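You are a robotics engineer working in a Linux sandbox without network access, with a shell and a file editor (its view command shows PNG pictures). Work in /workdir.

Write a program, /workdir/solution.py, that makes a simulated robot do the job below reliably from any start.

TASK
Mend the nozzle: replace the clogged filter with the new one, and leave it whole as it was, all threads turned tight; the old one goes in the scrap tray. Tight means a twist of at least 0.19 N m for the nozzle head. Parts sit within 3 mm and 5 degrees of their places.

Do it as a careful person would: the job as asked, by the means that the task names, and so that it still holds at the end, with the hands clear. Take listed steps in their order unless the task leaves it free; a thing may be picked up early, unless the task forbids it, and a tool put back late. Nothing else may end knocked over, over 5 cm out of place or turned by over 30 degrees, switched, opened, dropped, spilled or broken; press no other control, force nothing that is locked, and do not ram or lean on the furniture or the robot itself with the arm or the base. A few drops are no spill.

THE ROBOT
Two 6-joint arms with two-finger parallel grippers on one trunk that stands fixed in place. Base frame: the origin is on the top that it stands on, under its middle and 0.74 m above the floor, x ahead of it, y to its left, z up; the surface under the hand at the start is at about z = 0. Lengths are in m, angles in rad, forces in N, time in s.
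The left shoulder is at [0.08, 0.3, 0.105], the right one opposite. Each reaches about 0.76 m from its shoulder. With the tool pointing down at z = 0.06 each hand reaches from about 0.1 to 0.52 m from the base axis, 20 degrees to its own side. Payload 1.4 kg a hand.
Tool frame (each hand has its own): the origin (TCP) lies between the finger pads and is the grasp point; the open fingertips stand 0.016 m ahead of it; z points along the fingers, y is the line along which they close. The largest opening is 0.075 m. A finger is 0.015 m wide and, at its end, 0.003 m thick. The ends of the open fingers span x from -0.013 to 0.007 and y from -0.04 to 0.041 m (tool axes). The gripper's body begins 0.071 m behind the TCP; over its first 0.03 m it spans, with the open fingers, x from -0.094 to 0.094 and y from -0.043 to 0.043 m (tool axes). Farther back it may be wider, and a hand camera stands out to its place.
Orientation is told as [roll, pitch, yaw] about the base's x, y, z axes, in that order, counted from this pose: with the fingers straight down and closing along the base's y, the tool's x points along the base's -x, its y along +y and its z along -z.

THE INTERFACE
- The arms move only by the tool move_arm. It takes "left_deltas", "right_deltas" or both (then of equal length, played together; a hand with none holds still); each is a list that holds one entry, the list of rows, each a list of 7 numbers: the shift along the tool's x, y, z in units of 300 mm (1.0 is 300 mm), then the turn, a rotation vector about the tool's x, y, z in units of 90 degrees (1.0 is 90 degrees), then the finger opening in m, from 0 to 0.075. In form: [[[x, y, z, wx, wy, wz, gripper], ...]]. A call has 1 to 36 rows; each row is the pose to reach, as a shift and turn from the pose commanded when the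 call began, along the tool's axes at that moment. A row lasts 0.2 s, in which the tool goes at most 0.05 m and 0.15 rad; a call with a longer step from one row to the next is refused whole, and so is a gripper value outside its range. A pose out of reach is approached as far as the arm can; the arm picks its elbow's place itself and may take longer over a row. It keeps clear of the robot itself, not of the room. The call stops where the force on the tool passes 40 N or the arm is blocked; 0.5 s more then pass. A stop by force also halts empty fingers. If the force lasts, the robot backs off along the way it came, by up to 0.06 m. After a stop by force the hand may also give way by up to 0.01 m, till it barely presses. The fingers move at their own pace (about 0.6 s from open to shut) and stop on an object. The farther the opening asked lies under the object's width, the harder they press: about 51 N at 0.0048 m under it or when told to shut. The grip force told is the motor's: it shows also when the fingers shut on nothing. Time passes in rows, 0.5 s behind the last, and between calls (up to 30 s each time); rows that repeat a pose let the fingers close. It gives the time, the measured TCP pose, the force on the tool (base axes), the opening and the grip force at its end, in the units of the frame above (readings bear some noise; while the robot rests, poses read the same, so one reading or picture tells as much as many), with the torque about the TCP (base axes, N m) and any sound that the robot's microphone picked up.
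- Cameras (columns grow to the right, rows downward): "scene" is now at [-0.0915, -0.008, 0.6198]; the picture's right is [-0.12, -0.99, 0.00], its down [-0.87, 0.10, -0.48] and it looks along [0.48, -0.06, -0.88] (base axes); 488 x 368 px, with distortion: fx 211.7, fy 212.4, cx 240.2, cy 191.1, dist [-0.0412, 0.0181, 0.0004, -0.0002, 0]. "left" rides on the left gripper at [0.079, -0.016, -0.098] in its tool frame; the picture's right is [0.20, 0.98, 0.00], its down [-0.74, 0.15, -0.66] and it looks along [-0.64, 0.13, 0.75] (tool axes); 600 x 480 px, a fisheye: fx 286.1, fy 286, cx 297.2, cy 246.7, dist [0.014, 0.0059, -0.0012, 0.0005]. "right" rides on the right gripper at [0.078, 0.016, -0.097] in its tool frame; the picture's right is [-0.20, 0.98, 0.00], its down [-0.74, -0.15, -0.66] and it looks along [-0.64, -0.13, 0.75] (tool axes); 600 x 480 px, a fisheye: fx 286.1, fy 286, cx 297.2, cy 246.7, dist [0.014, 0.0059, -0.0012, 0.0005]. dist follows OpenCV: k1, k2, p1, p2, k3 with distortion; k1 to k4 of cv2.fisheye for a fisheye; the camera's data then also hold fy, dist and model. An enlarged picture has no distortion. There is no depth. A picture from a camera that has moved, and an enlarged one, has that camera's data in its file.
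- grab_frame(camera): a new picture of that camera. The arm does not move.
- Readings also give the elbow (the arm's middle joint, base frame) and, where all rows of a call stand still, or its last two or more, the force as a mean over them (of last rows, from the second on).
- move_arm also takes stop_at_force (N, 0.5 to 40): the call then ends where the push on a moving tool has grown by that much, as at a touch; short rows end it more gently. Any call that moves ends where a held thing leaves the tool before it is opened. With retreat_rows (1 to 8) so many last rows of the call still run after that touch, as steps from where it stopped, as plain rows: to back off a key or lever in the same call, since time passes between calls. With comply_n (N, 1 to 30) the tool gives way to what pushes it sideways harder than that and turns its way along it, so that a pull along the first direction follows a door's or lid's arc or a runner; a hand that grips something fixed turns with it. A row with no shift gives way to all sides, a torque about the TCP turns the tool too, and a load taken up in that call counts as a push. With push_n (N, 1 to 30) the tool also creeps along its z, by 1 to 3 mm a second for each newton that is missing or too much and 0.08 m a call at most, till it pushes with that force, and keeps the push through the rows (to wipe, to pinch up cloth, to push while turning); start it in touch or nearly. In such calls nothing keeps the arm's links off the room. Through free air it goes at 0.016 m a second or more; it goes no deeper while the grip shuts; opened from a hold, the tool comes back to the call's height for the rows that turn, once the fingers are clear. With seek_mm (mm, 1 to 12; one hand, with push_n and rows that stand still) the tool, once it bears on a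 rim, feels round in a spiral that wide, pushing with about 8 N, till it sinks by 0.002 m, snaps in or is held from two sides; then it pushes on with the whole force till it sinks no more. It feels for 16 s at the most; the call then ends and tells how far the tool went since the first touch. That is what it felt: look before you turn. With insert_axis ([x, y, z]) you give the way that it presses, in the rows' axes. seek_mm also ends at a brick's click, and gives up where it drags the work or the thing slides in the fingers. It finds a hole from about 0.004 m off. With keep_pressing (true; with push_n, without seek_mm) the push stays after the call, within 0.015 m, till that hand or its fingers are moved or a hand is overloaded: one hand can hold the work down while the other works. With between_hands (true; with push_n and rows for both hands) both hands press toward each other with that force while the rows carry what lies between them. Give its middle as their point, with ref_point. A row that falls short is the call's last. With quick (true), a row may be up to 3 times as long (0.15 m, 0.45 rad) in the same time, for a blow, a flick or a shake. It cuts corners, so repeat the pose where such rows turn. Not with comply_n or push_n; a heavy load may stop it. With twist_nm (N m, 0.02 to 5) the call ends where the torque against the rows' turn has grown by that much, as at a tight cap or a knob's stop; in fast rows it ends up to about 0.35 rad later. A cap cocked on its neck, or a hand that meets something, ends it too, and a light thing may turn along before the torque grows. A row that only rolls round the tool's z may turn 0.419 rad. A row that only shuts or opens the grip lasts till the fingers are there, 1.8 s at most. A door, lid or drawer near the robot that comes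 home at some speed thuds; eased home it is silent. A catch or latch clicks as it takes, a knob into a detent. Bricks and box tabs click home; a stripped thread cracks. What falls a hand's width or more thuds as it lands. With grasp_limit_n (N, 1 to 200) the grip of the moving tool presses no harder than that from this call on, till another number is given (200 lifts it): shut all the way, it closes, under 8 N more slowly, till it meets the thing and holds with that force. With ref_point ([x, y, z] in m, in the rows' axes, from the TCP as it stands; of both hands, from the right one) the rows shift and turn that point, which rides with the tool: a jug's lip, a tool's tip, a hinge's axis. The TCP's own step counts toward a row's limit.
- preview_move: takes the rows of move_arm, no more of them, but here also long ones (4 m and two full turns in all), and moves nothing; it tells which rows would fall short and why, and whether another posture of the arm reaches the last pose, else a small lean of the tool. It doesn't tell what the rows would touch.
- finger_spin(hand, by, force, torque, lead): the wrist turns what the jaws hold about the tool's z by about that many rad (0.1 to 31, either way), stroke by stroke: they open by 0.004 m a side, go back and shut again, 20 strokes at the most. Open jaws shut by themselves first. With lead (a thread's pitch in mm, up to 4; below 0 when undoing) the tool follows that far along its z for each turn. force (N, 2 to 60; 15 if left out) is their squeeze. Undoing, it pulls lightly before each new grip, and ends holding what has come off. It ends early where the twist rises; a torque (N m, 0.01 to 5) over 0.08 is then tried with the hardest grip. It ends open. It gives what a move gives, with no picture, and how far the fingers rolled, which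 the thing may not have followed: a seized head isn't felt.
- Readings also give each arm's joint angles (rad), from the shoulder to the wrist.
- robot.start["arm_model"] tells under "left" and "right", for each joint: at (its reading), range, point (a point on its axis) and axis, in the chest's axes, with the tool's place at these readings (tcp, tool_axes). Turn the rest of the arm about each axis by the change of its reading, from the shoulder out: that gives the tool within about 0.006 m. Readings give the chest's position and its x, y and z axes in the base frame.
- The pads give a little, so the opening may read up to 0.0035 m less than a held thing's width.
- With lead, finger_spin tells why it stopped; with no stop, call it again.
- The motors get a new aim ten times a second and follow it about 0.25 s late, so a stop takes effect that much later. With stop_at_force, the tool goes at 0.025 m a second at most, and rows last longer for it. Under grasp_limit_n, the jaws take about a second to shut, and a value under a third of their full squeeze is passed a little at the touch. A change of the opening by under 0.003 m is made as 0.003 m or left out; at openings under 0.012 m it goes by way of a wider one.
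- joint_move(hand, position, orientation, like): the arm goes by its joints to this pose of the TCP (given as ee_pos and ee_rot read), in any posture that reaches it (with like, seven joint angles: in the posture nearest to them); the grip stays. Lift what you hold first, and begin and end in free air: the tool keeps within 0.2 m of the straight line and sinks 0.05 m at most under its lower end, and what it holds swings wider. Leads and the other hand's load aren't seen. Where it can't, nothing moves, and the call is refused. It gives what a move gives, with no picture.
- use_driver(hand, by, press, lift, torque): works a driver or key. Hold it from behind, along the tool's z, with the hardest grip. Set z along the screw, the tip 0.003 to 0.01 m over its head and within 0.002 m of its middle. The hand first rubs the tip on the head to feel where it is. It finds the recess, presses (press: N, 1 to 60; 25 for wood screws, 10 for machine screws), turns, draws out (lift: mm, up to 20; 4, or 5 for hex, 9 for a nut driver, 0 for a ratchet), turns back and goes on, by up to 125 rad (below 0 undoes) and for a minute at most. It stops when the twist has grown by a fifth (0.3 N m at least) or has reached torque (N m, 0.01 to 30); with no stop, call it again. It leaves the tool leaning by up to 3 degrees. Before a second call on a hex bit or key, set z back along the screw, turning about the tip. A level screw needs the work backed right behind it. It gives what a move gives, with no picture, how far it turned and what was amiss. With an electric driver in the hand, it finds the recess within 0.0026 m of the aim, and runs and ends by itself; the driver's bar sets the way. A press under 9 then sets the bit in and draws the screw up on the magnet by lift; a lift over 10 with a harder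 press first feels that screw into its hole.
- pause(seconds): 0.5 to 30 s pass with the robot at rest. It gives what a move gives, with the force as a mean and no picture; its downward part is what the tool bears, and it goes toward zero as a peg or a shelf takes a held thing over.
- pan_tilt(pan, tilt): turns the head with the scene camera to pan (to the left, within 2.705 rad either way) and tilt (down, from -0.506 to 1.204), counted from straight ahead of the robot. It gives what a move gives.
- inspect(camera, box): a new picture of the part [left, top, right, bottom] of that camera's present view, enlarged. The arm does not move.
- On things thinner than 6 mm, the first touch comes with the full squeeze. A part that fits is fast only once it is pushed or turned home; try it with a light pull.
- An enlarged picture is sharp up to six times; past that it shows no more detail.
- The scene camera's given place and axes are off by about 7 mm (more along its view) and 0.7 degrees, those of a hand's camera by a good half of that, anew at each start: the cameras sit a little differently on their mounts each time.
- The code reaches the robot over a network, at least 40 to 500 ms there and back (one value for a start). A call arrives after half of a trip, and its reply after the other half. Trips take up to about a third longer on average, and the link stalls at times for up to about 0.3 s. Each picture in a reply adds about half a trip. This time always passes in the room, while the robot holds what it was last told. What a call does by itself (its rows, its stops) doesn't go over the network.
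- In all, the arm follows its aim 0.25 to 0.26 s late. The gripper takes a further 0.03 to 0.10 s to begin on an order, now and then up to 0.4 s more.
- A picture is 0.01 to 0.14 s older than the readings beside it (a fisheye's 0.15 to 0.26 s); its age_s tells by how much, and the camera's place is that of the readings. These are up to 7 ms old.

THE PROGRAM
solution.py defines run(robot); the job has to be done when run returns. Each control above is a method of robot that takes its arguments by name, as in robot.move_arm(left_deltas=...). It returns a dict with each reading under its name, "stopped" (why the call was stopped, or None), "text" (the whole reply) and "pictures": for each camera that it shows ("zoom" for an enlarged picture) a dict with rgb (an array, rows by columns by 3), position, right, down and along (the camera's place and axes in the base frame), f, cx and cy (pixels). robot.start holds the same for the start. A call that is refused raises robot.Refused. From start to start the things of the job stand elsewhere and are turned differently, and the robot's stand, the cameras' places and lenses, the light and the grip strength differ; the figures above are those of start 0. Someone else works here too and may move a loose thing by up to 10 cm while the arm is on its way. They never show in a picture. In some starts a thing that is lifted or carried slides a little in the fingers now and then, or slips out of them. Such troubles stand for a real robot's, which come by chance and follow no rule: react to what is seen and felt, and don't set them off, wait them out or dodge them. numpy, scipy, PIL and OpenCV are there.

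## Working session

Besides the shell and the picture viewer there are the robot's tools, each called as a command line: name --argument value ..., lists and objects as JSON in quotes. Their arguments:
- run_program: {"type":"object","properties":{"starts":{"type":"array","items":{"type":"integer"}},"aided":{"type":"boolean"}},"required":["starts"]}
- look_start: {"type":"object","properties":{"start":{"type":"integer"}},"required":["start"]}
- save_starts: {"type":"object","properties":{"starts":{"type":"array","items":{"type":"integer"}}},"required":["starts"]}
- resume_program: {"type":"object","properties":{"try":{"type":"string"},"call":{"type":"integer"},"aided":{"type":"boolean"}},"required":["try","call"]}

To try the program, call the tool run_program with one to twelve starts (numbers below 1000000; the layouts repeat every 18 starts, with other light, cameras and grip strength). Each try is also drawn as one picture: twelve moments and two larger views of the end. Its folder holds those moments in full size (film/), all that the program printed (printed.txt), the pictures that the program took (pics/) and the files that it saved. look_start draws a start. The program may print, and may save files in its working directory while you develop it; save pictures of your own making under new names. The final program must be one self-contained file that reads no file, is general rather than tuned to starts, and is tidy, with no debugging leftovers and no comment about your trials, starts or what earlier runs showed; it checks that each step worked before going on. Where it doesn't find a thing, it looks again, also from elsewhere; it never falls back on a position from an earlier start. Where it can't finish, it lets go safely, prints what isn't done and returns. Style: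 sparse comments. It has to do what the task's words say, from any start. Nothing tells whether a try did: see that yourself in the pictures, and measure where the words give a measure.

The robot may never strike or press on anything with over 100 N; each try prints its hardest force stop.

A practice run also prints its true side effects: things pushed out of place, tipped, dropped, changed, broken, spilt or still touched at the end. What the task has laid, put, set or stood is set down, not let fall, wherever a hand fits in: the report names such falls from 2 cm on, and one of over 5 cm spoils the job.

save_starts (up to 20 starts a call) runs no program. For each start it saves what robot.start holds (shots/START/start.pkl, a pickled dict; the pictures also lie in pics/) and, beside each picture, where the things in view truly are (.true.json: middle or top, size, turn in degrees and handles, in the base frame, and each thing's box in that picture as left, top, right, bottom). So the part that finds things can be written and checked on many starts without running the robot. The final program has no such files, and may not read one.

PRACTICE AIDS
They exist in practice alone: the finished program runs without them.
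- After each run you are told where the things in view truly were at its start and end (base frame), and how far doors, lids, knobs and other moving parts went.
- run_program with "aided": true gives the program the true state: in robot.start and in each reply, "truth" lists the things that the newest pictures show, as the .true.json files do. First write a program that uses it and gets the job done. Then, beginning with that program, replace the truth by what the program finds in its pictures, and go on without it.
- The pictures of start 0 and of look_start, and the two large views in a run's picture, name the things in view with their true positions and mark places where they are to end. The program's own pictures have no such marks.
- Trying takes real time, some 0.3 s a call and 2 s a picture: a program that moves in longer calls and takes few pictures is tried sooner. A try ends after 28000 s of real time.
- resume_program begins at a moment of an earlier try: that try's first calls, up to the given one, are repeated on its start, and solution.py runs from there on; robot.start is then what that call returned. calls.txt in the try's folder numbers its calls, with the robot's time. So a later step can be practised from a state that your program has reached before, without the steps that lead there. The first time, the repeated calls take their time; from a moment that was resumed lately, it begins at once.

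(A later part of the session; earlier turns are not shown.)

```bash
cd /workdir && cat src/d_* src/e_*
```

```text
class Trouble(Exception):
    """A step went wrong."""


JOINTS = [0, 1, 3, 4, 5, 6]
FRICTION = np.array([.005, .012, .009, .0095, .0105, .009])  # how far each joint trails its command
PAD = np.array([-.001, 0, .008])  # where a held part's axis runs between the pads
WIDE = .075


def grasp_pose(point, yaw, lean=0.):
    """Tool pose with the pads at this point, the fingers leaning toward the heading yaw."""
    return pose(point, yaw * UP) @ pose(turn=(0, np.pi - lean, 0)) @ pose(-PAD)


class Arm:
    """One arm. Poses are true ones: its readings, corrected by what its camera has shown."""

    def __init__(self, robot, side):
        self.robot, self.side, self.reading = robot, side, robot.start
        model, chest = robot.start['arm_model'][side], np.array(robot.start['chest position'])
        axes, points, self.zero, self.limits = (np.array(model[key])[JOINTS] for key in ('axis', 'point', 'at', 'range'))
        self.axes, self.points = axes / norm(axes, axis=1, keepdims=True), points + chest
        self.screws = np.array([np.r_[np.c_[np.cross(np.eye(3), axis), np.cross(point, axis)], np.zeros((1, 4))]
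                                for axis, point in zip(self.axes, self.points)])
        self.home = pose(model['tcp'] + chest, rotvec(np.transpose(model['tool_axes'])))
        self.base = self.points[0] * [1, 1, 0]
        self.offsets, self.sag = np.zeros(6), np.zeros(6)
        self.aim = self.command = self.joints
        self.opening = WIDE
        self.lens = robot.start['pictures'][side]
        self.mount = inv(self.tool) @ camera_pose(self.lens)
        self.calibrated = False
        self.load = self.held = self.gripped = None

    @property
    def joints(self):
        return np.array(self.reading[self.side + '_joint angles'])[JOINTS]

    @property
    def width(self):
        return self.reading[self.side + '_grip_width']

    @property
    def twist(self):
        return self.reading[self.side + '_wrist_torque'][2]

    @property
    def tool(self):
        return self.forward(self.joints)

    @property
    def target(self):
        return self.forward(self.aim)

    def chain(self, q):
        """Tool pose and Jacobian by the arm's own model."""
        angles = (q - self.zero)[:, None, None]
        links = np.eye(4) + np.sin(angles) * self.screws + (1 - np.cos(angles)) * self.screws @ self.screws
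        for i in range(1, 6):
            links[i] = links[i - 1] @ links[i]
        T = links[5] @ self.home
        axes, points = (np.einsum('nij,nj->ni', links[:, :3, :3], vectors) for vectors in (self.axes, self.points))
        return T, np.hstack([np.cross(axes, T[:3, 3] - points - links[:, :3, 3]), axes]).T

    def forward(self, q):
        return self.chain(q + self.offsets)[0]

    def bearing(self, point):
        return heading(point - self.base)

    def solve(self, T, margin=.07):
        """Joint angles that reach a pose with room to spare, or None."""
        bearing, sign = self.bearing(T[:3, 3]), self.axes[0, 2]
        q = np.array([sign * bearing, .3, 1.5, 1., 1.57, -sign * wrap(heading(T[:3, 1]) - np.pi / 2 - bearing)])
        for _ in range(20):
            F, J = self.chain(q + self.offsets)
            miss = gap(F, T)
            if abs(miss).max() < 5e-5:
                free = (q > self.limits[:, 0] + margin).all() and (q < self.limits[:, 1] - margin).all()
                return q if free and q[2] > 7 * margin else None
            step = np.linalg.solve(J.T @ J + 1e-5 * np.eye(6), J.T @ miss)
            q = q + step * min(1, .5 / abs(step).max())
        return None

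    def reach(self, T):
        q = self.solve(T, .02)
        if q is None:
            raise Trouble(f'a pose is out of reach of the {self.side} arm')
        return q

    def lifted(self, T, rise):
        """The pose so much higher, leant outward and drawn in as far as the reach demands."""
        outward = toward(self.bearing(T[:3, 3]))
        for inward in np.arange(0, .3, .03):
            for lean in np.arange(0, .45, .05):
                S = moved(T, rise * UP - inward * outward, lean * np.cross(outward, UP))
                if self.solve(S) is not None:
                    return S
        return moved(T, rise * UP)

    def fan(self, T):
        """An upright pose, spun every way that faces away from this arm."""
        return [spun(T, self.bearing(T[:3, 3]) - heading(T[:3, 0]) + yaw) for yaw in AROUND if abs(yaw) < 1.7]

    def sweep(self, corners):
        """Joint angles, row by row, of a move by the joints."""
        path = []
        for start, goal in zip(corners, corners[1:]):
            count = max(norm(gap(self.forward(start), self.forward(goal))[:3]) / .025, abs(goal - start).max() / .135, 1)
            while True:
                leg = np.linspace(start, goal, int(np.ceil(count)) + 1)
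                poses = [self.chain(q)[0] for q in leg]
                if all(norm(d[:3]) < .04 and norm(d[3:]) < .145 for d in map(gap, poses, poses[1:])):
                    break
                count *= 1.2
            path += list(leg[1:])
        return path

    def send(self, commands, **options):
        """Command these joint angles in turn; True if a stop that was asked for ended it."""
        path = self.sweep([self.command] + commands)
        for i in range(0, len(path), 34):
            part = path[i:i + 34]
            back = inv(self.chain(self.command)[0])
            steps = [back @ self.chain(q)[0] for q in part + part[-1:] * 2]
            rows = [np.r_[D[:3, 3] / .3, rotvec(D[:3, :3]) * 2 / np.pi, self.opening].tolist() for D in steps]
            self.reading = self.robot.move_arm(**{self.side + '_deltas': [rows]}, **options)
            self.command, stopped = part[-1], self.reading['stopped']
            short = any('out of reach' in name for name in self.reading)
            if stopped or short:
                self.aim, self.command, self.sag = self.joints, self.joints, np.zeros(6)
            if self.load and self.width < self.gripped - .003:
                part, self.load = self.load, None
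                raise Trouble(f'the {part.name} slipped from the fingers')
            if short or stopped and 'twist_nm' not in options:
                raise Trouble(f'the {self.side} arm did not get there: {stopped or "out of reach"}')
            if stopped:
                return True
        return False

    def follow(self, corners, **options):
        """Move through these joint angles, leading each joint by its friction."""
        ways = np.diff([self.joints] + corners, axis=0)
        ways[0] *= abs(ways[0]) > .0015
        self.aim = corners[-1]
        return self.send(list(corners + self.sag + FRICTION * np.clip(ways / 3e-4, -1, 1)), **options)

    def straight(self, T, step=.012):
        start, goal = self.target, self.reach(T)
        way = gap(start, T)
        count = int(max(norm(way[:3]) / step, norm(way[3:]) / .1)) + 1
        corners = [self.solve(moved(start, *np.split(way * i / count, 2)), 0) for i in range(1, count)]
        self.follow([q for q in corners if q is not None] + [goal])

    def settle(self, T, within=.001):
        """Go to a pose through free air, and learn the joints' sag till the readings agree; False if held up."""
        if abs(gap(self.target, T)).max() > 2e-4:
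            self.straight(T)
        known = self.sag
        for _ in range(7):
            miss = gap(self.tool, T)
            if norm(miss[:2]) < within and abs(miss[2]) < 1.5 * within and norm(miss[3:]) < 12 * within:
                return True
            short = self.aim - self.joints
            self.sag = self.sag + np.sign(short) * np.maximum(abs(short) - .002, abs(short) / 2)
            self.follow([self.aim])
            if norm(gap(self.forward(self.aim + known), self.forward(self.aim + self.sag))[:3]) > .025:
                break
        free = norm(gap(self.tool, T)[:3]) < .004
        self.sag = self.sag if free else known
        return free

    def lower(self, T, lag=.005):
        """Go down to a pose and on till the load bears; tells how far above the pose that was."""
        for height in np.arange(self.tool[2, 3] - T[2, 3], -.018, -.004)[1:]:
            self.straight(moved(T, height * UP))
            if self.tool[2, 3] - self.target[2, 3] > lag:
                break
        return self.tool[2, 3] - T[2, 3]

    def shut(self, force):
        self.opening = 0.
        self.send([self.command], grasp_limit_n=force)
        self.gripped = self.width

    def open(self, opening):
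        """Let up any push, then set the fingers."""
        if not self.opening:
            self.load = None
            self.follow([self.joints])
        if self.opening != min(opening, WIDE):
            self.opening = min(opening, WIDE)
            self.send([self.command])

    def bulk(self, opening=None):
        """Points on the hand in the tool frame: at this opening, or as it is with its load."""
        finger = FINGER_POINTS + (0, (opening or self.width) / 2, 0)
        load = [apply(self.held, self.load.points)] if self.load and not opening else []
        return np.vstack([finger, finger * (1, -1, 1), WRIST_POINTS] + load)

    def look(self, point, radius):
        """An enlarged picture from the hand's camera of the ball round this point."""
        tool, lens = self.tool, self.lens
        local = apply(inv(tool @ self.mount), point)
        middle = lens['f'] * np.arctan2(norm(local[:2]), local[2]) * local[:2] / norm(local[:2])
        half = np.clip(lens['f'] * radius / norm(local), 50, 200)
        middle = np.clip(middle + [lens['cx'], lens['cy']], half, np.array(lens['rgb'].shape[1::-1]) - half)
        reply = self.robot.inspect(camera=self.side, box=np.r_[middle - half, middle + half].astype(int).tolist())
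        hidden = [apply(tool, finger) for finger in jaws(self.width + .0005, FINGER)]
        if self.load:
            hidden += self.load.solids(tool @ self.held)
        return View(reply['pictures']['zoom'], tool @ self.mount, hidden)


class Thing:
    """Something of the job. Its place is the pose of its foot, or None while that is not known."""

    def __init__(self, name, model, radius, height, attitudes):
        self.name, self.model, self.radius, self.height, self.attitudes = name, model, radius, height, attitudes
        self.points = shell(solids_of(model), .004)
        self.sway = (.03, .03, .2)
        self.place, self.sought = None, False

    def middle(self, T=None):
        return apply(self.place if T is None else T, self.height / 2 * UP)

    def solids(self, T=None):
        return [apply(self.place if T is None else T, corners) for corners in solids_of(self.model)]


class Part(Thing):
    """A round part. It is lined up at the height gate over its seat, and rests so much play higher till screwed in."""

    def __init__(self, name, model, radius, height, grip, leans, seat, gate, play=0.):
        self.grip, self.leans, self.seat, self.gate, self.play = grip, leans, seat, gate, play
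        self.lying = pose(radius * UP, (0, np.pi / 2, 0)) @ pose(-height / 2 * UP)
        attitudes = [pose()] + [pose(turn=yaw * UP) @ self.lying for yaw in np.radians(np.arange(0, 360, 15))]
        super().__init__(name, model, radius, height, attitudes)
        self.sway = (.06, .06, 1e-4)


def room(obstacles, points):
    return min(obstacles.query(points, distance_upper_bound=.03)[0].min(), .03)


class Bench:
    """What is known of the things, and how the hands move among them and look at them."""

    def __init__(self, robot):
        self.robot = robot
        self.arms = self.left, self.right = Arm(robot, 'left'), Arm(robot, 'right')
        self.band = Part('heater band', band_model, .0245, .0443, .026, (.3, .15, .45, .6), seat=.062, gate=.116)
        self.head = Part('nozzle head', head_model, .02, .0654, .02, (0, .15, .3, .45, .6), seat=.074, gate=.097, play=.006)
        self.filters = self.old, self.new = [
            Part(name, filter_model(colour), .01, .05, .042, (.15, .3, .45, .6, 0), seat=.054, gate=.088)
            for name, colour in (('clogged filter', DARK), ('new filter', PLAIN))]
        yaws = [pose(turn=yaw * UP) for yaw in np.radians(np.arange(-90, 90, 10))]
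        self.fixture = Thing('nozzle', nozzle_model(3), .08, .14, yaws)
        self.tray = Thing('scrap tray', tray_model, .078, .03, yaws[:9])
        self.fixture.points = shell(solids_of(nozzle_model(0)), .004)
        self.tray.points = self.tray.points[abs(self.tray.points[:, :2]).max(1) > .051]
        self.band.points = shell(solids_of(terminal_model), .004)
        self.parts = [self.old, self.new, self.head, self.band]
        self.things = [self.fixture, self.tray] + self.parts
        self.stack = [self.old, self.head, self.band]
        self.clutter = np.zeros((0, 3))

    @property
    def nozzle(self):
        return self.fixture.place

    def set_nozzle(self, T):
        for part in self.stack:
            part.place = T @ (pose(part.seat * UP) if self.nozzle is None else inv(self.nozzle) @ part.place)
        self.fixture.place = T

    def top(self, apart=None):
        return max([MOUTH] + [part.seat + part.height for part in self.stack if part is not apart])

    def over_nozzle(self, point):
        return norm((point - self.nozzle[:3, 3])[:2]) < .03

    def forget(self, thing):
        self.stack = [part for part in self.stack if part is not thing]
        thing.place = None

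    def note(self, thing, T):
        """Take down a thing's place; a part that sits true in the nozzle is counted to its stack."""
        self.forget(thing)
        thing.place, local = T, inv(self.nozzle) @ T
        offset = apply(local, thing.height * UP) - thing.height * UP
        if thing in self.parts and norm(offset[:2]) < .003 and tilt(local) < .1 and -.004 < offset[2] - thing.seat < .003 + thing.play:
            thing.place = self.nozzle @ pose(offset[2] * UP, heading(local[:3, 0]) * UP)
            self.stack = sorted(self.stack + [thing], key=self.parts.index)

    def standing(self):
        return [thing for thing in self.things if thing.place is not None]

    def obstacles(self, arm, apart=None):
        other = self.right if arm is self.left else self.left
        things = [apply(thing.place, thing.points) for thing in self.standing() if thing is not apart]
        body = [MAST_POINTS, SHOULDER_POINTS + arm.base, SHOULDER_POINTS + other.base, apply(other.tool, other.bulk())]
        return KDTree(np.vstack([self.clutter] + body + things))

    def travel(self, arm, goal):
        """Go to a pose by the lowest way that keeps clear of everything."""
        ends, end = (arm.target, goal), arm.reach(goal)
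        points, obstacles = arm.bulk(), self.obstacles(arm)
        lows = [apply(T, points)[:, 2].min() for T in ends]
        spares = [room(obstacles, apply(T, points)) - .005 for T in ends]

        def clear(q):
            T = arm.forward(q)
            wanted = min(spare + max(norm(gap(T, E)[:3]) - .08, 0) / 2 for spare, E in zip(spares, ends))
            return room(obstacles, apply(T, points)) > min(wanted, .02) and apply(T, points)[:, 2].min() > min(lows) - .012

        near = norm(gap(*ends)[:2]) < .03
        for level in (0, .085, .11, .14, .17, .2)[0 if near else 1:]:
            vias = [arm.solve(arm.lifted(T, level - low)) for T, low in zip(ends, lows) if low < level]
            corners = [q for q in vias if q is not None for _ in range(2)] + [end]
            if all(map(clear, arm.sweep([arm.aim] + corners))):
                arm.follow(corners)
                return
        raise Trouble(f'there is no free way for the {arm.side} arm')

    def rest(self, arm):
        """Draw the hand back to its own side, out of the head camera's view of the work."""
        bearing = .8 * np.sign(arm.base[1])
        goal = grasp_pose(arm.base + .2 * toward(bearing) + .16 * UP, bearing, .1)
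        if norm(gap(arm.target, goal)[:3]) > .02:
            self.travel(arm, goal)

    def bring_in(self, arm):
        """Make way for this arm, and get it ready for work."""
        self.rest(self.right if arm is self.left else self.left)
        if not arm.calibrated:
            self.calibrate_mount(arm)
            if arm is self.right and self.nozzle is not None:
                self.calibrate_joints(arm, .001)

    def overlook(self, arm, point, turn=0.):
        """Take the hand's camera high over a point, turned so far from the arm's own direction."""
        self.travel(arm, arm.lifted(grasp_pose((*point[:2], .17), arm.bearing(point) + turn), .01))
        if not arm.load:
            arm.open(WIDE)

    def calibrate_mount(self, arm):
        """Find how the camera sits on the hand, by the fingertips."""
        shifts = np.vstack([grid(.011, .0015) + z * UP for z in np.arange(-.0105, .011, .0015)])
        for opening in (.04, .03, .052):
            arm.open(opening)
            view = arm.look(apply(arm.tool, PAD), .05)
            view.camera, view.masks = arm.mount, []
            model = fingertip_model(arm.width)
            T = pose(shifts[view.match(model, pose(), shifts, view.slopes(2.5)).argmax()])
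            T, quality = view.fit(model, T, .006, .002, 6)
            if quality > .5:
                arm.mount, arm.calibrated = inv(T) @ arm.mount, True
                arm.open(WIDE)
                return
        raise Trouble(f'the {arm.side} camera does not show its fingertips')

    def calibrate_joints(self, arm, leeway):
        """Find the joints' errors by views of the nozzle, whose place may be off by the leeway; False if it is not there."""
        start, sights = levelled(self.nozzle), []
        for turn in (0, 1.4, -1.4, .7, -.7):
            if len(sights) < 3:
                self.overlook(arm, start[:3, 3], turn)
                seen = self.nozzle_from(arm, .035, .02, .06)
                if seen is not None:
                    sights.append((arm.joints, inv(arm.tool) @ seen @ pose(.05 * UP)))
        if len(sights) < 2:
            return False

        def misses(x):
            nozzle = moved(start, (*x[9:11], .05), x[11] * UP)
            seen = [gap(nozzle, arm.chain(q + x[:6])[0] @ pose(turn=x[6:9]) @ T) for q, T in sights]
            return np.r_[np.ravel(seen / np.repeat([.0007, .007], 3)), x / np.repeat([.03, .006, leeway, 2.5 * leeway], [6, 3, 2, 1])]

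        x = least_squares(misses, np.zeros(12), loss='soft_l1', x_scale=.01, jac='3-point').x
        arm.offsets, arm.mount = x[:6], pose(turn=x[6:9]) @ arm.mount
        self.set_nozzle(moved(start, (*x[9:11], 0), x[11] * UP))
        return True

    def nozzle_from(self, arm, span, shift, turn):
        view = arm.look(self.nozzle[:3, 3] + .05 * UP, .105)
        T, quality = view.locate(nozzle_model(len(self.stack)), [levelled(self.nozzle)], span, shift, turn)[0]
        return T if quality > .45 else None

    def see_nozzle(self, arm):
        T = self.nozzle_from(arm, .01, .005, .012)
        if T is not None:
            self.set_nozzle(T)

    def see(self, arm, thing, guesses, span, doubt=False):
        """Look for a thing round these guesses, and note its place if it shows; in doubt, tell the filters by shade."""
        at_nozzle = thing in self.parts and self.over_nozzle(thing.middle(guesses[0]))
        if at_nozzle:
            before = self.nozzle
            self.see_nozzle(arm)
            guesses = [self.nozzle @ inv(before) @ T for T in guesses]
        view = arm.look(thing.middle(guesses[0]), np.hypot(thing.radius, thing.height / 2) + .012 + span)
        fits = view.locate(thing.model, guesses, span, .008, thing.sway, tries=8 + 8 * doubt)
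        if doubt and thing in self.filters:
            shade = view.image.max(2)
            dark = shade < .55 * np.median(shade)
            fits = [fit for fit in fits if (share(dark, view.cover(thing.solids(fit[0]))) > .6) == (thing is self.old)]
        T, quality = (fits + [(guesses[0], 0.)])[0]
        if at_nozzle:
            view.masks += [apply(self.nozzle, BORE)] * (thing in self.filters)
            seat = self.nozzle @ pose((thing.seat + thing.play / 2) * UP, heading((inv(self.nozzle) @ T)[:3, 0]) * UP)
            seated = view.fit(thing.model, seat, (.0003, .0003, .004), (.005, .005, 1e-4), 13)
            T, quality = seated if seated[1] > quality - .05 else (T, quality)
        if quality > (.5 if thing in self.parts else .38) + doubt * (.08 if at_nozzle and thing is self.band else .18):
            self.note(thing, T)
            return True
        return False

    def confirm(self, arm, thing, span):
        if not self.see(arm, thing, [thing.place], span):
            self.forget(thing)
            raise Trouble(f'the {thing.name} is not where it was')

    def see_load(self, arm):
        """Note how the load sits in the fingers now, if it shows; it may have slid and swung between the pads."""
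        part, tool, held = arm.load, arm.tool, arm.held

        def model(eye):
            return [(apply(held, corners), colour) for corners, colour in part.model(apply(inv(held), eye))]

        view = arm.look(part.middle(tool @ held), .055)
        view.masks = []
        freedom = (.004, .002, .004), (.03, .08, .03)
        T, quality = view.fit(model, tool, *freedom, 9)
        if quality < .78:
            guesses = [tool @ swung(PAD, (0, angle, 0)) for angle in np.arange(-6, 7) * .12]
            slid = view.locate(model, guesses, .02, *freedom, axes=tool[:3, [0, 2, 1]])[0]
            T, quality = slid if slid[1] > quality + .03 else (T, quality)
        if quality > .5:
            arm.held = inv(tool) @ T @ held
        return quality > .5

    def see_terminal(self, arm):
        """Note which way the band's terminal points, by a look from the side; True if it shows."""
        band = self.band
        for turn in (-1.7, 1.7, -.6, .6):
            self.overlook(arm, band.middle(), turn)
            self.confirm(arm, band, .015)
            view = arm.look(band.middle(), .045)
            T = view.fit(band_model, band.place, .002, (.02, .02, 1e-4), 9)[0]
            guesses = [spun(T, angle) for angle in np.arange(-52, 53) * .06]
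            T, quality = view.locate(terminal_model, guesses, 0, 1e-4, (1e-3, 1e-3, .1), blur=3.)[0]
            if quality > .4:
                band.place = spun(band.place, heading((inv(band.place) @ T)[:3, 0]))
                return True
        return False
```

```bash
cd /workdir && cat src/f_* src/g_*
```

```text
CELL = .001
TABLE = np.array([.62, .48, 0]) - CELL * np.mgrid[:660, :960, :1][:, :, :, 0].transpose(1, 2, 0)


def grown(mask, cells):
    return cv2.dilate(mask.astype(np.uint8), np.ones((2 * cells + 1,) * 2)) > 0


class Plan(View):
    """Pictures from one spot, laid out on the table as if they were taken straight down."""

    def __init__(self, views, bare):
        total, weight = 0, 1e-6
        for view in views:
            uv = view.pixels(TABLE).astype(np.float32)
            part = np.clip(np.minimum(uv, view.size - 1 - uv).min(2, keepdims=True), 0, 40)
            total, weight = total + part * cv2.remap(view.rgb, uv, None, cv2.INTER_CUBIC), weight + part
        eye = views[0].camera[:3, 3]
        cy, cx = (TABLE[0, 0] - eye)[:2] / CELL
        super().__init__(dict(rgb=total / weight, f=eye[2] / CELL, cx=cx, cy=cy, position=eye,
                              right=(0, -1, 0), down=(-1, 0, 0), along=(0, 0, -1)), masks=views[0].masks)
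        self.spots = TABLE
        self.shown = (weight[..., 0] > .5) & ~grown(self.cover(self.masks), 10)
        colour = cv2.GaussianBlur(self.image, (0, 0), 1.2) + 1
        self.colour = colour / np.median(colour[bare & self.shown], axis=0)
        self.taken = norm(self.colour / self.colour.mean(2, keepdims=True) - 1, axis=2) > .06
        shade, free = self.colour.mean(2), self.shown & ~grown(self.taken, 3)
        total, weight = (cv2.GaussianBlur((values * free).astype(np.float32), (0, 0), 10) for values in (shade, 1))
        self.marked = free & (abs(shade * weight - total) > .1 * total)
        self.focus = self.shown

    def shift(self, drift):
        self.camera, self.spots = moved(self.camera, drift), self.spots + drift

    def slopes(self, blur):
        return [slope * self.focus[..., None] for slope in super().slopes(blur)]


class Finder(Bench):
    """Finds the things, and free places, on the table."""

    def __init__(self, robot):
        super().__init__(robot)
        self.bare = (abs(TABLE[..., :2] - (.2, 0)) < (.14, .24)).all(2)
        self.drift = np.zeros(3)
        self.first = self.plan = None

    def survey(self):
        """The table as the head camera shows it, with the arms drawn back."""
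        for arm in self.arms:
            self.rest(arm)
        if self.first is None:
            self.robot.pan_tilt(pan=0., tilt=1.05)
        whole, views = View(self.robot.grab_frame(camera='scene')['pictures']['scene']), []
        for xs in ((-.03, .17), (.14, .37), (.34, .62)):
            for y in (-.36, -.12, .12, .36):
                uv = np.clip(whole.pixels(box(xs, (y - .13, y + .13), (0,))), 0, whole.size)
                reply = self.robot.inspect(camera='scene', box=np.r_[uv.min(0), uv.max(0)].astype(int).tolist())
                views.append(View(reply['pictures']['zoom']))
        self.plan = Plan(views, self.bare)
        self.plan.shift(self.drift)
        self.first = self.first or self.plan
        self.bare = ~self.plan.taken
        self.chart()
        return self.plan

    def plans(self, fresh):
        """Views of the table: from the head, then from the hands, which see behind things, then from the head again."""
        yield self.survey() if fresh else self.plan
        for arm, bearings in ((self.left, (-.7, -.15, -1.25, .4)), (self.right, (.9, .2))):
            for bearing in bearings if not arm.load else ():
                self.bring_in(arm)
                self.overlook(arm, arm.base + .34 * toward(bearing))
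                yield Plan([arm.look(apply(arm.tool, (0, 0, .1)), 1.)], self.bare)
        yield self.survey()

    def unexplained(self, plan):
        """What the plan shows besides the known things: by its tint, the large patches of that, and by its shading."""
        unknown = ~grown(plan.cover([solid for thing in self.standing() for solid in thing.solids()]), 8)
        taken = plan.taken & unknown
        return taken, grown(~grown(~grown(taken, 5), 40), 45) & taken, plan.marked & unknown

    def chart(self):
        """Take what is unexplained for low clutter, and what is large and far off for a board that leans back."""
        taken, large, _ = (mask[::5, ::5] for mask in self.unexplained(self.plan))
        spots = self.plan.spots[::5, ::5]
        board = large & (spots[..., 0] > .3)
        top = .02 + 1.5 * 5 * CELL * np.cumsum(board[::-1], axis=0)[::-1] * board
        self.clutter = (spots + top[..., None] * UP)[taken]

    def candidates(self, plan, thing):
        """Likely places of a thing, best first, by its outline round whatever is unexplained or has changed."""
        strange, large, marked = self.unexplained(plan)
        small = isinstance(thing, Part)
        if small:
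            column = plan.cover([apply(self.nozzle, hull([(.033, .04), (.033, .14)]))])
            changed = norm(plan.colour - self.first.colour, axis=2) > .3 if plan is self.plan else False
            strange = (strange | marked | changed & plan.taken & ~column) & ~large
        for base in (self.left.base, self.right.base):
            strange &= norm(plan.spots - base, axis=2) > .11
        strange = grown(~grown(~(strange & plan.shown), 1), 1)
        plan.focus = plan.shown & (grown(strange, 5) | ~plan.taken)
        eye, spots = plan.camera[:3, 3], plan.spots[30::60, 30::60][grown(strange, 50)[30::60, 30::60]]
        fits, ranked = [], []
        for attitudes in (thing.attitudes[:1], thing.attitudes[1:]) if small else (thing.attitudes,):
            guesses = [moved(T, spot + (eye - spot) * (1, 1, 0) * thing.middle(T)[2] / eye[2]) for spot in spots for T in attitudes]
            if guesses:
                fits += plan.locate(thing.model, guesses, .032, .004, np.minimum(thing.sway, .03), *((2., 40) if small else (4., 6)))
        for T, quality in fits:
            body = plan.cover(thing.solids(T))
            within, beside = share(strange, body), share(strange, grown(body, 8) & ~grown(body, 2))
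            if quality > .35 + .1 * small and within > .08:
                ranked.append((quality + min(within, .3) - 2 * beside - .5 * norm(thing.middle(T) - (.28, .05, 0)), T))
        found = []
        for worth, T in sorted(ranked, key=lambda item: -item[0]):
            if worth > .25 + .2 * small and all(norm(thing.middle(T) - thing.middle(S)) > .03 for S in found):
                found.append(T)
        plan.ranked = ranked
        return found[:3]

    def find_at_nozzle(self, part):
        """Look for a part that has fallen on the nozzle, square or cocked."""
        if part in self.filters and self.stack:
            return False
        self.bring_in(self.left)
        self.overlook(self.left, self.nozzle[:3, 3])
        turns = [np.zeros(3)] + [lean * toward(yaw) for lean in (.2, .4, .65) for yaw in np.arange(8) * np.pi / 4]
        guesses = [self.nozzle @ pose((part.seat + rise) * UP) @ swung(part.height / 2 * UP, turn)
                   for rise in (0, .012, .025, .04) for turn in turns]
        return self.see(self.left, part, guesses, .015, doubt=True)

    def take_bearings(self, T):
        """Check a likely place of the nozzle with the left hand's camera, and bring both cameras to agree on it."""
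        self.set_nozzle(T)
        self.chart()
        self.bring_in(self.left)
        if not self.calibrate_joints(self.left, .012):
            self.fixture.place = None
            return False
        self.drift = self.nozzle[:3, 3] - T[:3, 3]
        self.plan.shift(self.drift)
        return True

    def look_closer(self, thing, T, eye):
        """Check a likely place with a hand's camera; the thing may lie higher, on something, or aslant."""
        if thing is self.fixture:
            return self.take_bearings(levelled(T))
        middle = thing.middle(T)
        arm = self.left if norm(middle - self.left.base) < .56 else self.right
        self.bring_in(arm)
        if thing is self.tray:
            guesses = [spun(levelled(T), turn) for turn in (0, -.15, .15)]
        else:
            turns = np.vstack([np.zeros(3), .25 * np.eye(3), -.25 * np.eye(3)])
            guesses = [moved(swung(middle, turn) @ T, rise * (eye - middle) / eye[2]) for rise in (0, .012, .03) for turn in turns]
            guesses += [moved(S, (eye - middle) * (thing.middle(S) - middle)[2] / eye[2] + (middle - thing.middle(S)) * (1, 1, 0))
                        for S in thing.attitudes]
        for turn in (0, 1.3 * np.sign(wrap(arm.bearing(self.nozzle[:3, 3]) - arm.bearing(middle)))):
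            self.overlook(arm, middle, turn)
            if self.see(arm, thing, guesses, .03, doubt=True):
                return True
        return False

    def find(self, thing):
        again, thing.sought = thing.sought or thing not in (self.tray, self.new), True
        self.forget(thing)
        if not (again and thing in self.parts and self.find_at_nozzle(thing) or
                any(self.look_closer(thing, T, plan.camera[:3, 3]) for plan in self.plans(again) for T in self.candidates(plan, thing))):
            raise Trouble(f'the {thing.name} is nowhere to be seen')
        self.chart()

    def free_spots(self, part, arm, user):
        """Spots on the table where an arm can set a part down in reach of its next user, the best first."""
        spots = self.plan.spots[20:-20:10, 20:-20:10].reshape(-1, 3)
        others = [apply(thing.place, thing.points) for thing in self.standing() if thing is not part]
        free = KDTree(np.vstack([self.clutter] + others)[:, :2]).query(spots[:, :2])[0] - part.radius
        cost = norm(spots - self.nozzle[:3, 3] - (-.05, .1, 0), axis=1) + 6 * np.maximum(.06 - free, 0) + 9 * (free < .015)
        for base in (arm.base, user.base):
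            cost += 4 * np.maximum(abs(norm(spots - base, axis=1) - .3) - .06, 0)
        best = []
        for _ in range(6):
            best.append(spots[cost.argmin()])
            cost[norm(spots - best[-1], axis=1) < .05] = np.inf
        return best


STEEP_LEANS = (.7, .79, .87, .97, 1.22, 1.57, 1.9, 2.2)
NUDGES = .0012 * np.array([(0, 0, 0), (0, 0, 0), (1, 0, 0), (-1, 0, 0), (0, 1, 0), (0, -1, 0)])


class Handler(Finder):
    """Takes parts up and puts them down. A hold is a part's pose in the tool frame."""

    def grasps(self, part, place):
        """Groups of places, as the part's symmetry allows them, each with a hold; the most natural group first."""
        point, leans = part.grip * UP, part.leans + STEEP_LEANS
        if tilt(place) < .9:
            spins, yaws = ([0.], AROUND[abs(np.sin(AROUND)) < .6]) if part is self.band else (AROUND, [0.])
            return [[(spun(place, spin), inv(grasp_pose(point, yaw, lean))) for spin in spins for yaw in yaws] for lean in leans]
        point[0] = min(part.radius - .015, 0)
        ends = [place] + [place @ swung(part.height / 2 * UP, (np.pi, 0, 0))] * (part is not self.head)
        return [[(spun(T, heading(-T[2]) + roll), inv(grasp_pose(point, 0, lean) @ swung(PAD, turn * UP)))
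                 for T in ends for turn in (0, np.pi) for roll in rolls]
                for rolls in ((0,), (-.2, .2), (-.45, .45)) for lean in leans if lean > .5]

    def places(self, part, arm, user, upright):
        """Groups of poses on free spots for an arm to set a part down in; if lying, such that its next user can stand it up."""
        spots, hand = self.free_spots(part, arm, user), arm.bulk(WIDE)
        if upright:
            return [arm.fan(pose(spot)) for spot in spots]

        def handy(T):
            holds = [option for group in self.grasps(part, T)[:len(STEEP_LEANS)] for option in group
                     if apply(inv(option[1]), hand)[:, 2].min() > .002]
            return self.easiest(user, part, [holds])

        return [list(filter(handy, [pose(spot, yaw * UP) @ part.lying for yaw in AROUND[::2]])) for spot in spots]

    def rise(self, part, place):
        """How far a part has to go straight up from a place to be free."""
        return max(self.top(part) + .006 - place[2, 3], .02) if self.over_nozzle(part.middle(place)) else .02

    def easiest(self, arm, part, groups, serves=lambda held: True):
        """The easiest place and hold of the first group in which the hand has room, and its opening there; or None."""
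        obstacles = self.obstacles(arm, part)

        def effort(place, held):
            T = place @ inv(held)
            hand = apply(T, points)
            if hand[:, 2].min() < apply(place, part.points)[:, 2].min() + .002:
                return np.inf
            q = arm.solve(T)
            if q is None or arm.solve(moved(T, self.rise(part, place) * UP)) is None:
                return np.inf
            spare = room(obstacles, hand)
            return abs(q[5]) + 60 * (.03 - spare) + 3 * abs(T[2, 1]) if spare > .005 else np.inf

        for margin in (.028, .012):
            opening = min(2 * part.radius + margin, WIDE)
            points = arm.bulk(opening)
            for group in filter(None, groups):
                efforts = [effort(*option) for option in group]
                place, held = group[np.argmin(efforts)]
                if min(efforts) < np.inf and serves(held):
                    return place, held, opening
        return None

    def landing(self, arm, part, held, goals):
        return self.easiest(arm, part, [[(place, held) for place in group] for group in goals])

    def hover(self, arm, part, T):
        """The tool's pose raised till its fingers are clear of a part."""
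        top = max(apply(part.place, part.points)[:, 2].max(), self.top() * self.over_nozzle(part.middle()))
        return arm.lifted(T, top + .035 - T[2, 3])

    def approach(self, arm, part, goals=None):
        """Bring the open fingers round a part, so that it can go to one of the goals; False if this arm cannot."""
        if arm is self.right and self.over_nozzle(part.middle()):
            return False
        self.bring_in(arm)
        for _ in range(5):
            choice = self.easiest(arm, part, self.grasps(part, part.place), lambda held: not goals or self.landing(arm, part, held, goals))
            if not choice:
                return False
            expected, held, opening = choice
            part.place = expected
            self.travel(arm, self.hover(arm, part, expected @ inv(held)))
            arm.open(opening)
            self.confirm(arm, part, .03)
            change = gap(expected, part.place)
            if norm(change[:3]) < .012 and norm(change[3:]) < .12:
                arm.settle(self.hover(arm, part, part.place @ inv(held)), .003)
                arm.straight(moved(part.place @ inv(held), .005 * UP))
                self.confirm(arm, part, .01)
                if arm.settle(part.place @ inv(held), .0012):
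                    return True
        raise Trouble(f'the hand does not get to the {part.name}')

    def grip(self, arm, part, force=35):
        arm.shut(force)
        if not -.004 < arm.width - 2 * part.radius < (.008 if part is self.band else .002):
            self.forget(part)
            raise Trouble(f'the fingers missed the {part.name}')

    def pull(self, arm, part):
        """Pull lightly on what is gripped, and lift it free if it comes."""
        start, tool = arm.target, arm.tool
        arm.straight(moved(start, (.02 if part is self.head else .028) * UP))
        if arm.tool[2, 3] - tool[2, 3] < .01:
            arm.straight(start)
            return False
        arm.load, arm.held = part, inv(tool) @ part.place
        self.forget(part)
        self.lift(arm)
        return True

    def lift(self, arm):
        place = arm.tool @ arm.held
        arm.straight(arm.lifted(arm.tool, self.rise(arm.load, place) + .008))
        self.see_load(arm)

    def carry(self, arm, goals):
        """Bring the load over the easiest goal; gives that goal and the opening for letting go there."""
        part = arm.load
        self.bring_in(arm)
        for _ in range(4):
            choice = self.landing(arm, part, arm.held, goals)
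            if not choice:
                break
            place, held, opening = choice
            self.travel(arm, arm.lifted(place @ inv(held), self.rise(part, place) + .02))
            self.see_load(arm)
            if norm(gap(held, arm.held)[3:]) < .1:
                return place, opening
        raise Trouble(f'the {part.name} cannot be brought to its place as it is held')

    def release(self, arm, part, opening):
        if arm.load:
            self.note(part, arm.tool @ arm.held)
        arm.open(opening)
        arm.straight(self.hover(arm, part, arm.tool))
        self.confirm(arm, part, .012)

    def set_down(self, arm, goals):
        place, opening = self.carry(arm, goals)
        T = place @ inv(arm.held)
        arm.settle(moved(T, .016 * UP), .003)
        if arm.lower(T) > .005:
            arm.lower(T, .013)
        self.release(arm, arm.load, opening)

    def line_up(self, arm, local, within):
        """Bring the load to a pose in the nozzle's frame, by sight of both."""
        for _ in range(4):
            free = arm.settle(self.nozzle @ local @ inv(arm.held), .7 * within)
            self.see_nozzle(arm)
            self.see_load(arm)
            miss = gap(arm.tool @ arm.held, self.nozzle @ local)
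            if not free or norm(miss[:2]) < within and abs(miss[2]) < .003 and norm(miss[3:5]) < .03:
                return

    def insert(self, arm, goals):
        """Lower the load into or over what is in the nozzle, till it bears on its seat."""
        part = arm.load
        place, opening = self.carry(arm, goals)
        seat = inv(self.nozzle) @ place
        for nudge in NUDGES:
            for height, within in ((self.top() + .005, .0025), (part.gate, .0009)):
                self.line_up(arm, moved(seat, (height - seat[2, 3]) * UP + nudge), within)
            if arm.lower(self.nozzle @ moved(seat, nudge) @ inv(arm.held), .007) < .003:
                self.release(arm, part, opening)
                return
            self.lift(arm)
        raise Trouble(f'the {part.name} does not go home')

    def withdraw(self):
        """Set down what a hand still holds, and raise the hands."""
        for arm in self.arms:
            if arm.load:
                self.lift(arm)
                part, place = arm.load, arm.tool @ arm.held
                below = moved(place, -apply(place, part.points)[:, 2].min() * UP)
                goals = [group for upright in (True, False) for group in self.places(part, arm, arm, upright)]
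                self.set_down(arm, goals + [[below]] * (not self.over_nozzle(part.middle(below))))
            arm.open(arm.opening or arm.width + .02)
            if arm.tool[2, 3] < .15:
                arm.straight(arm.lifted(arm.tool, .17 - arm.tool[2, 3]))
```

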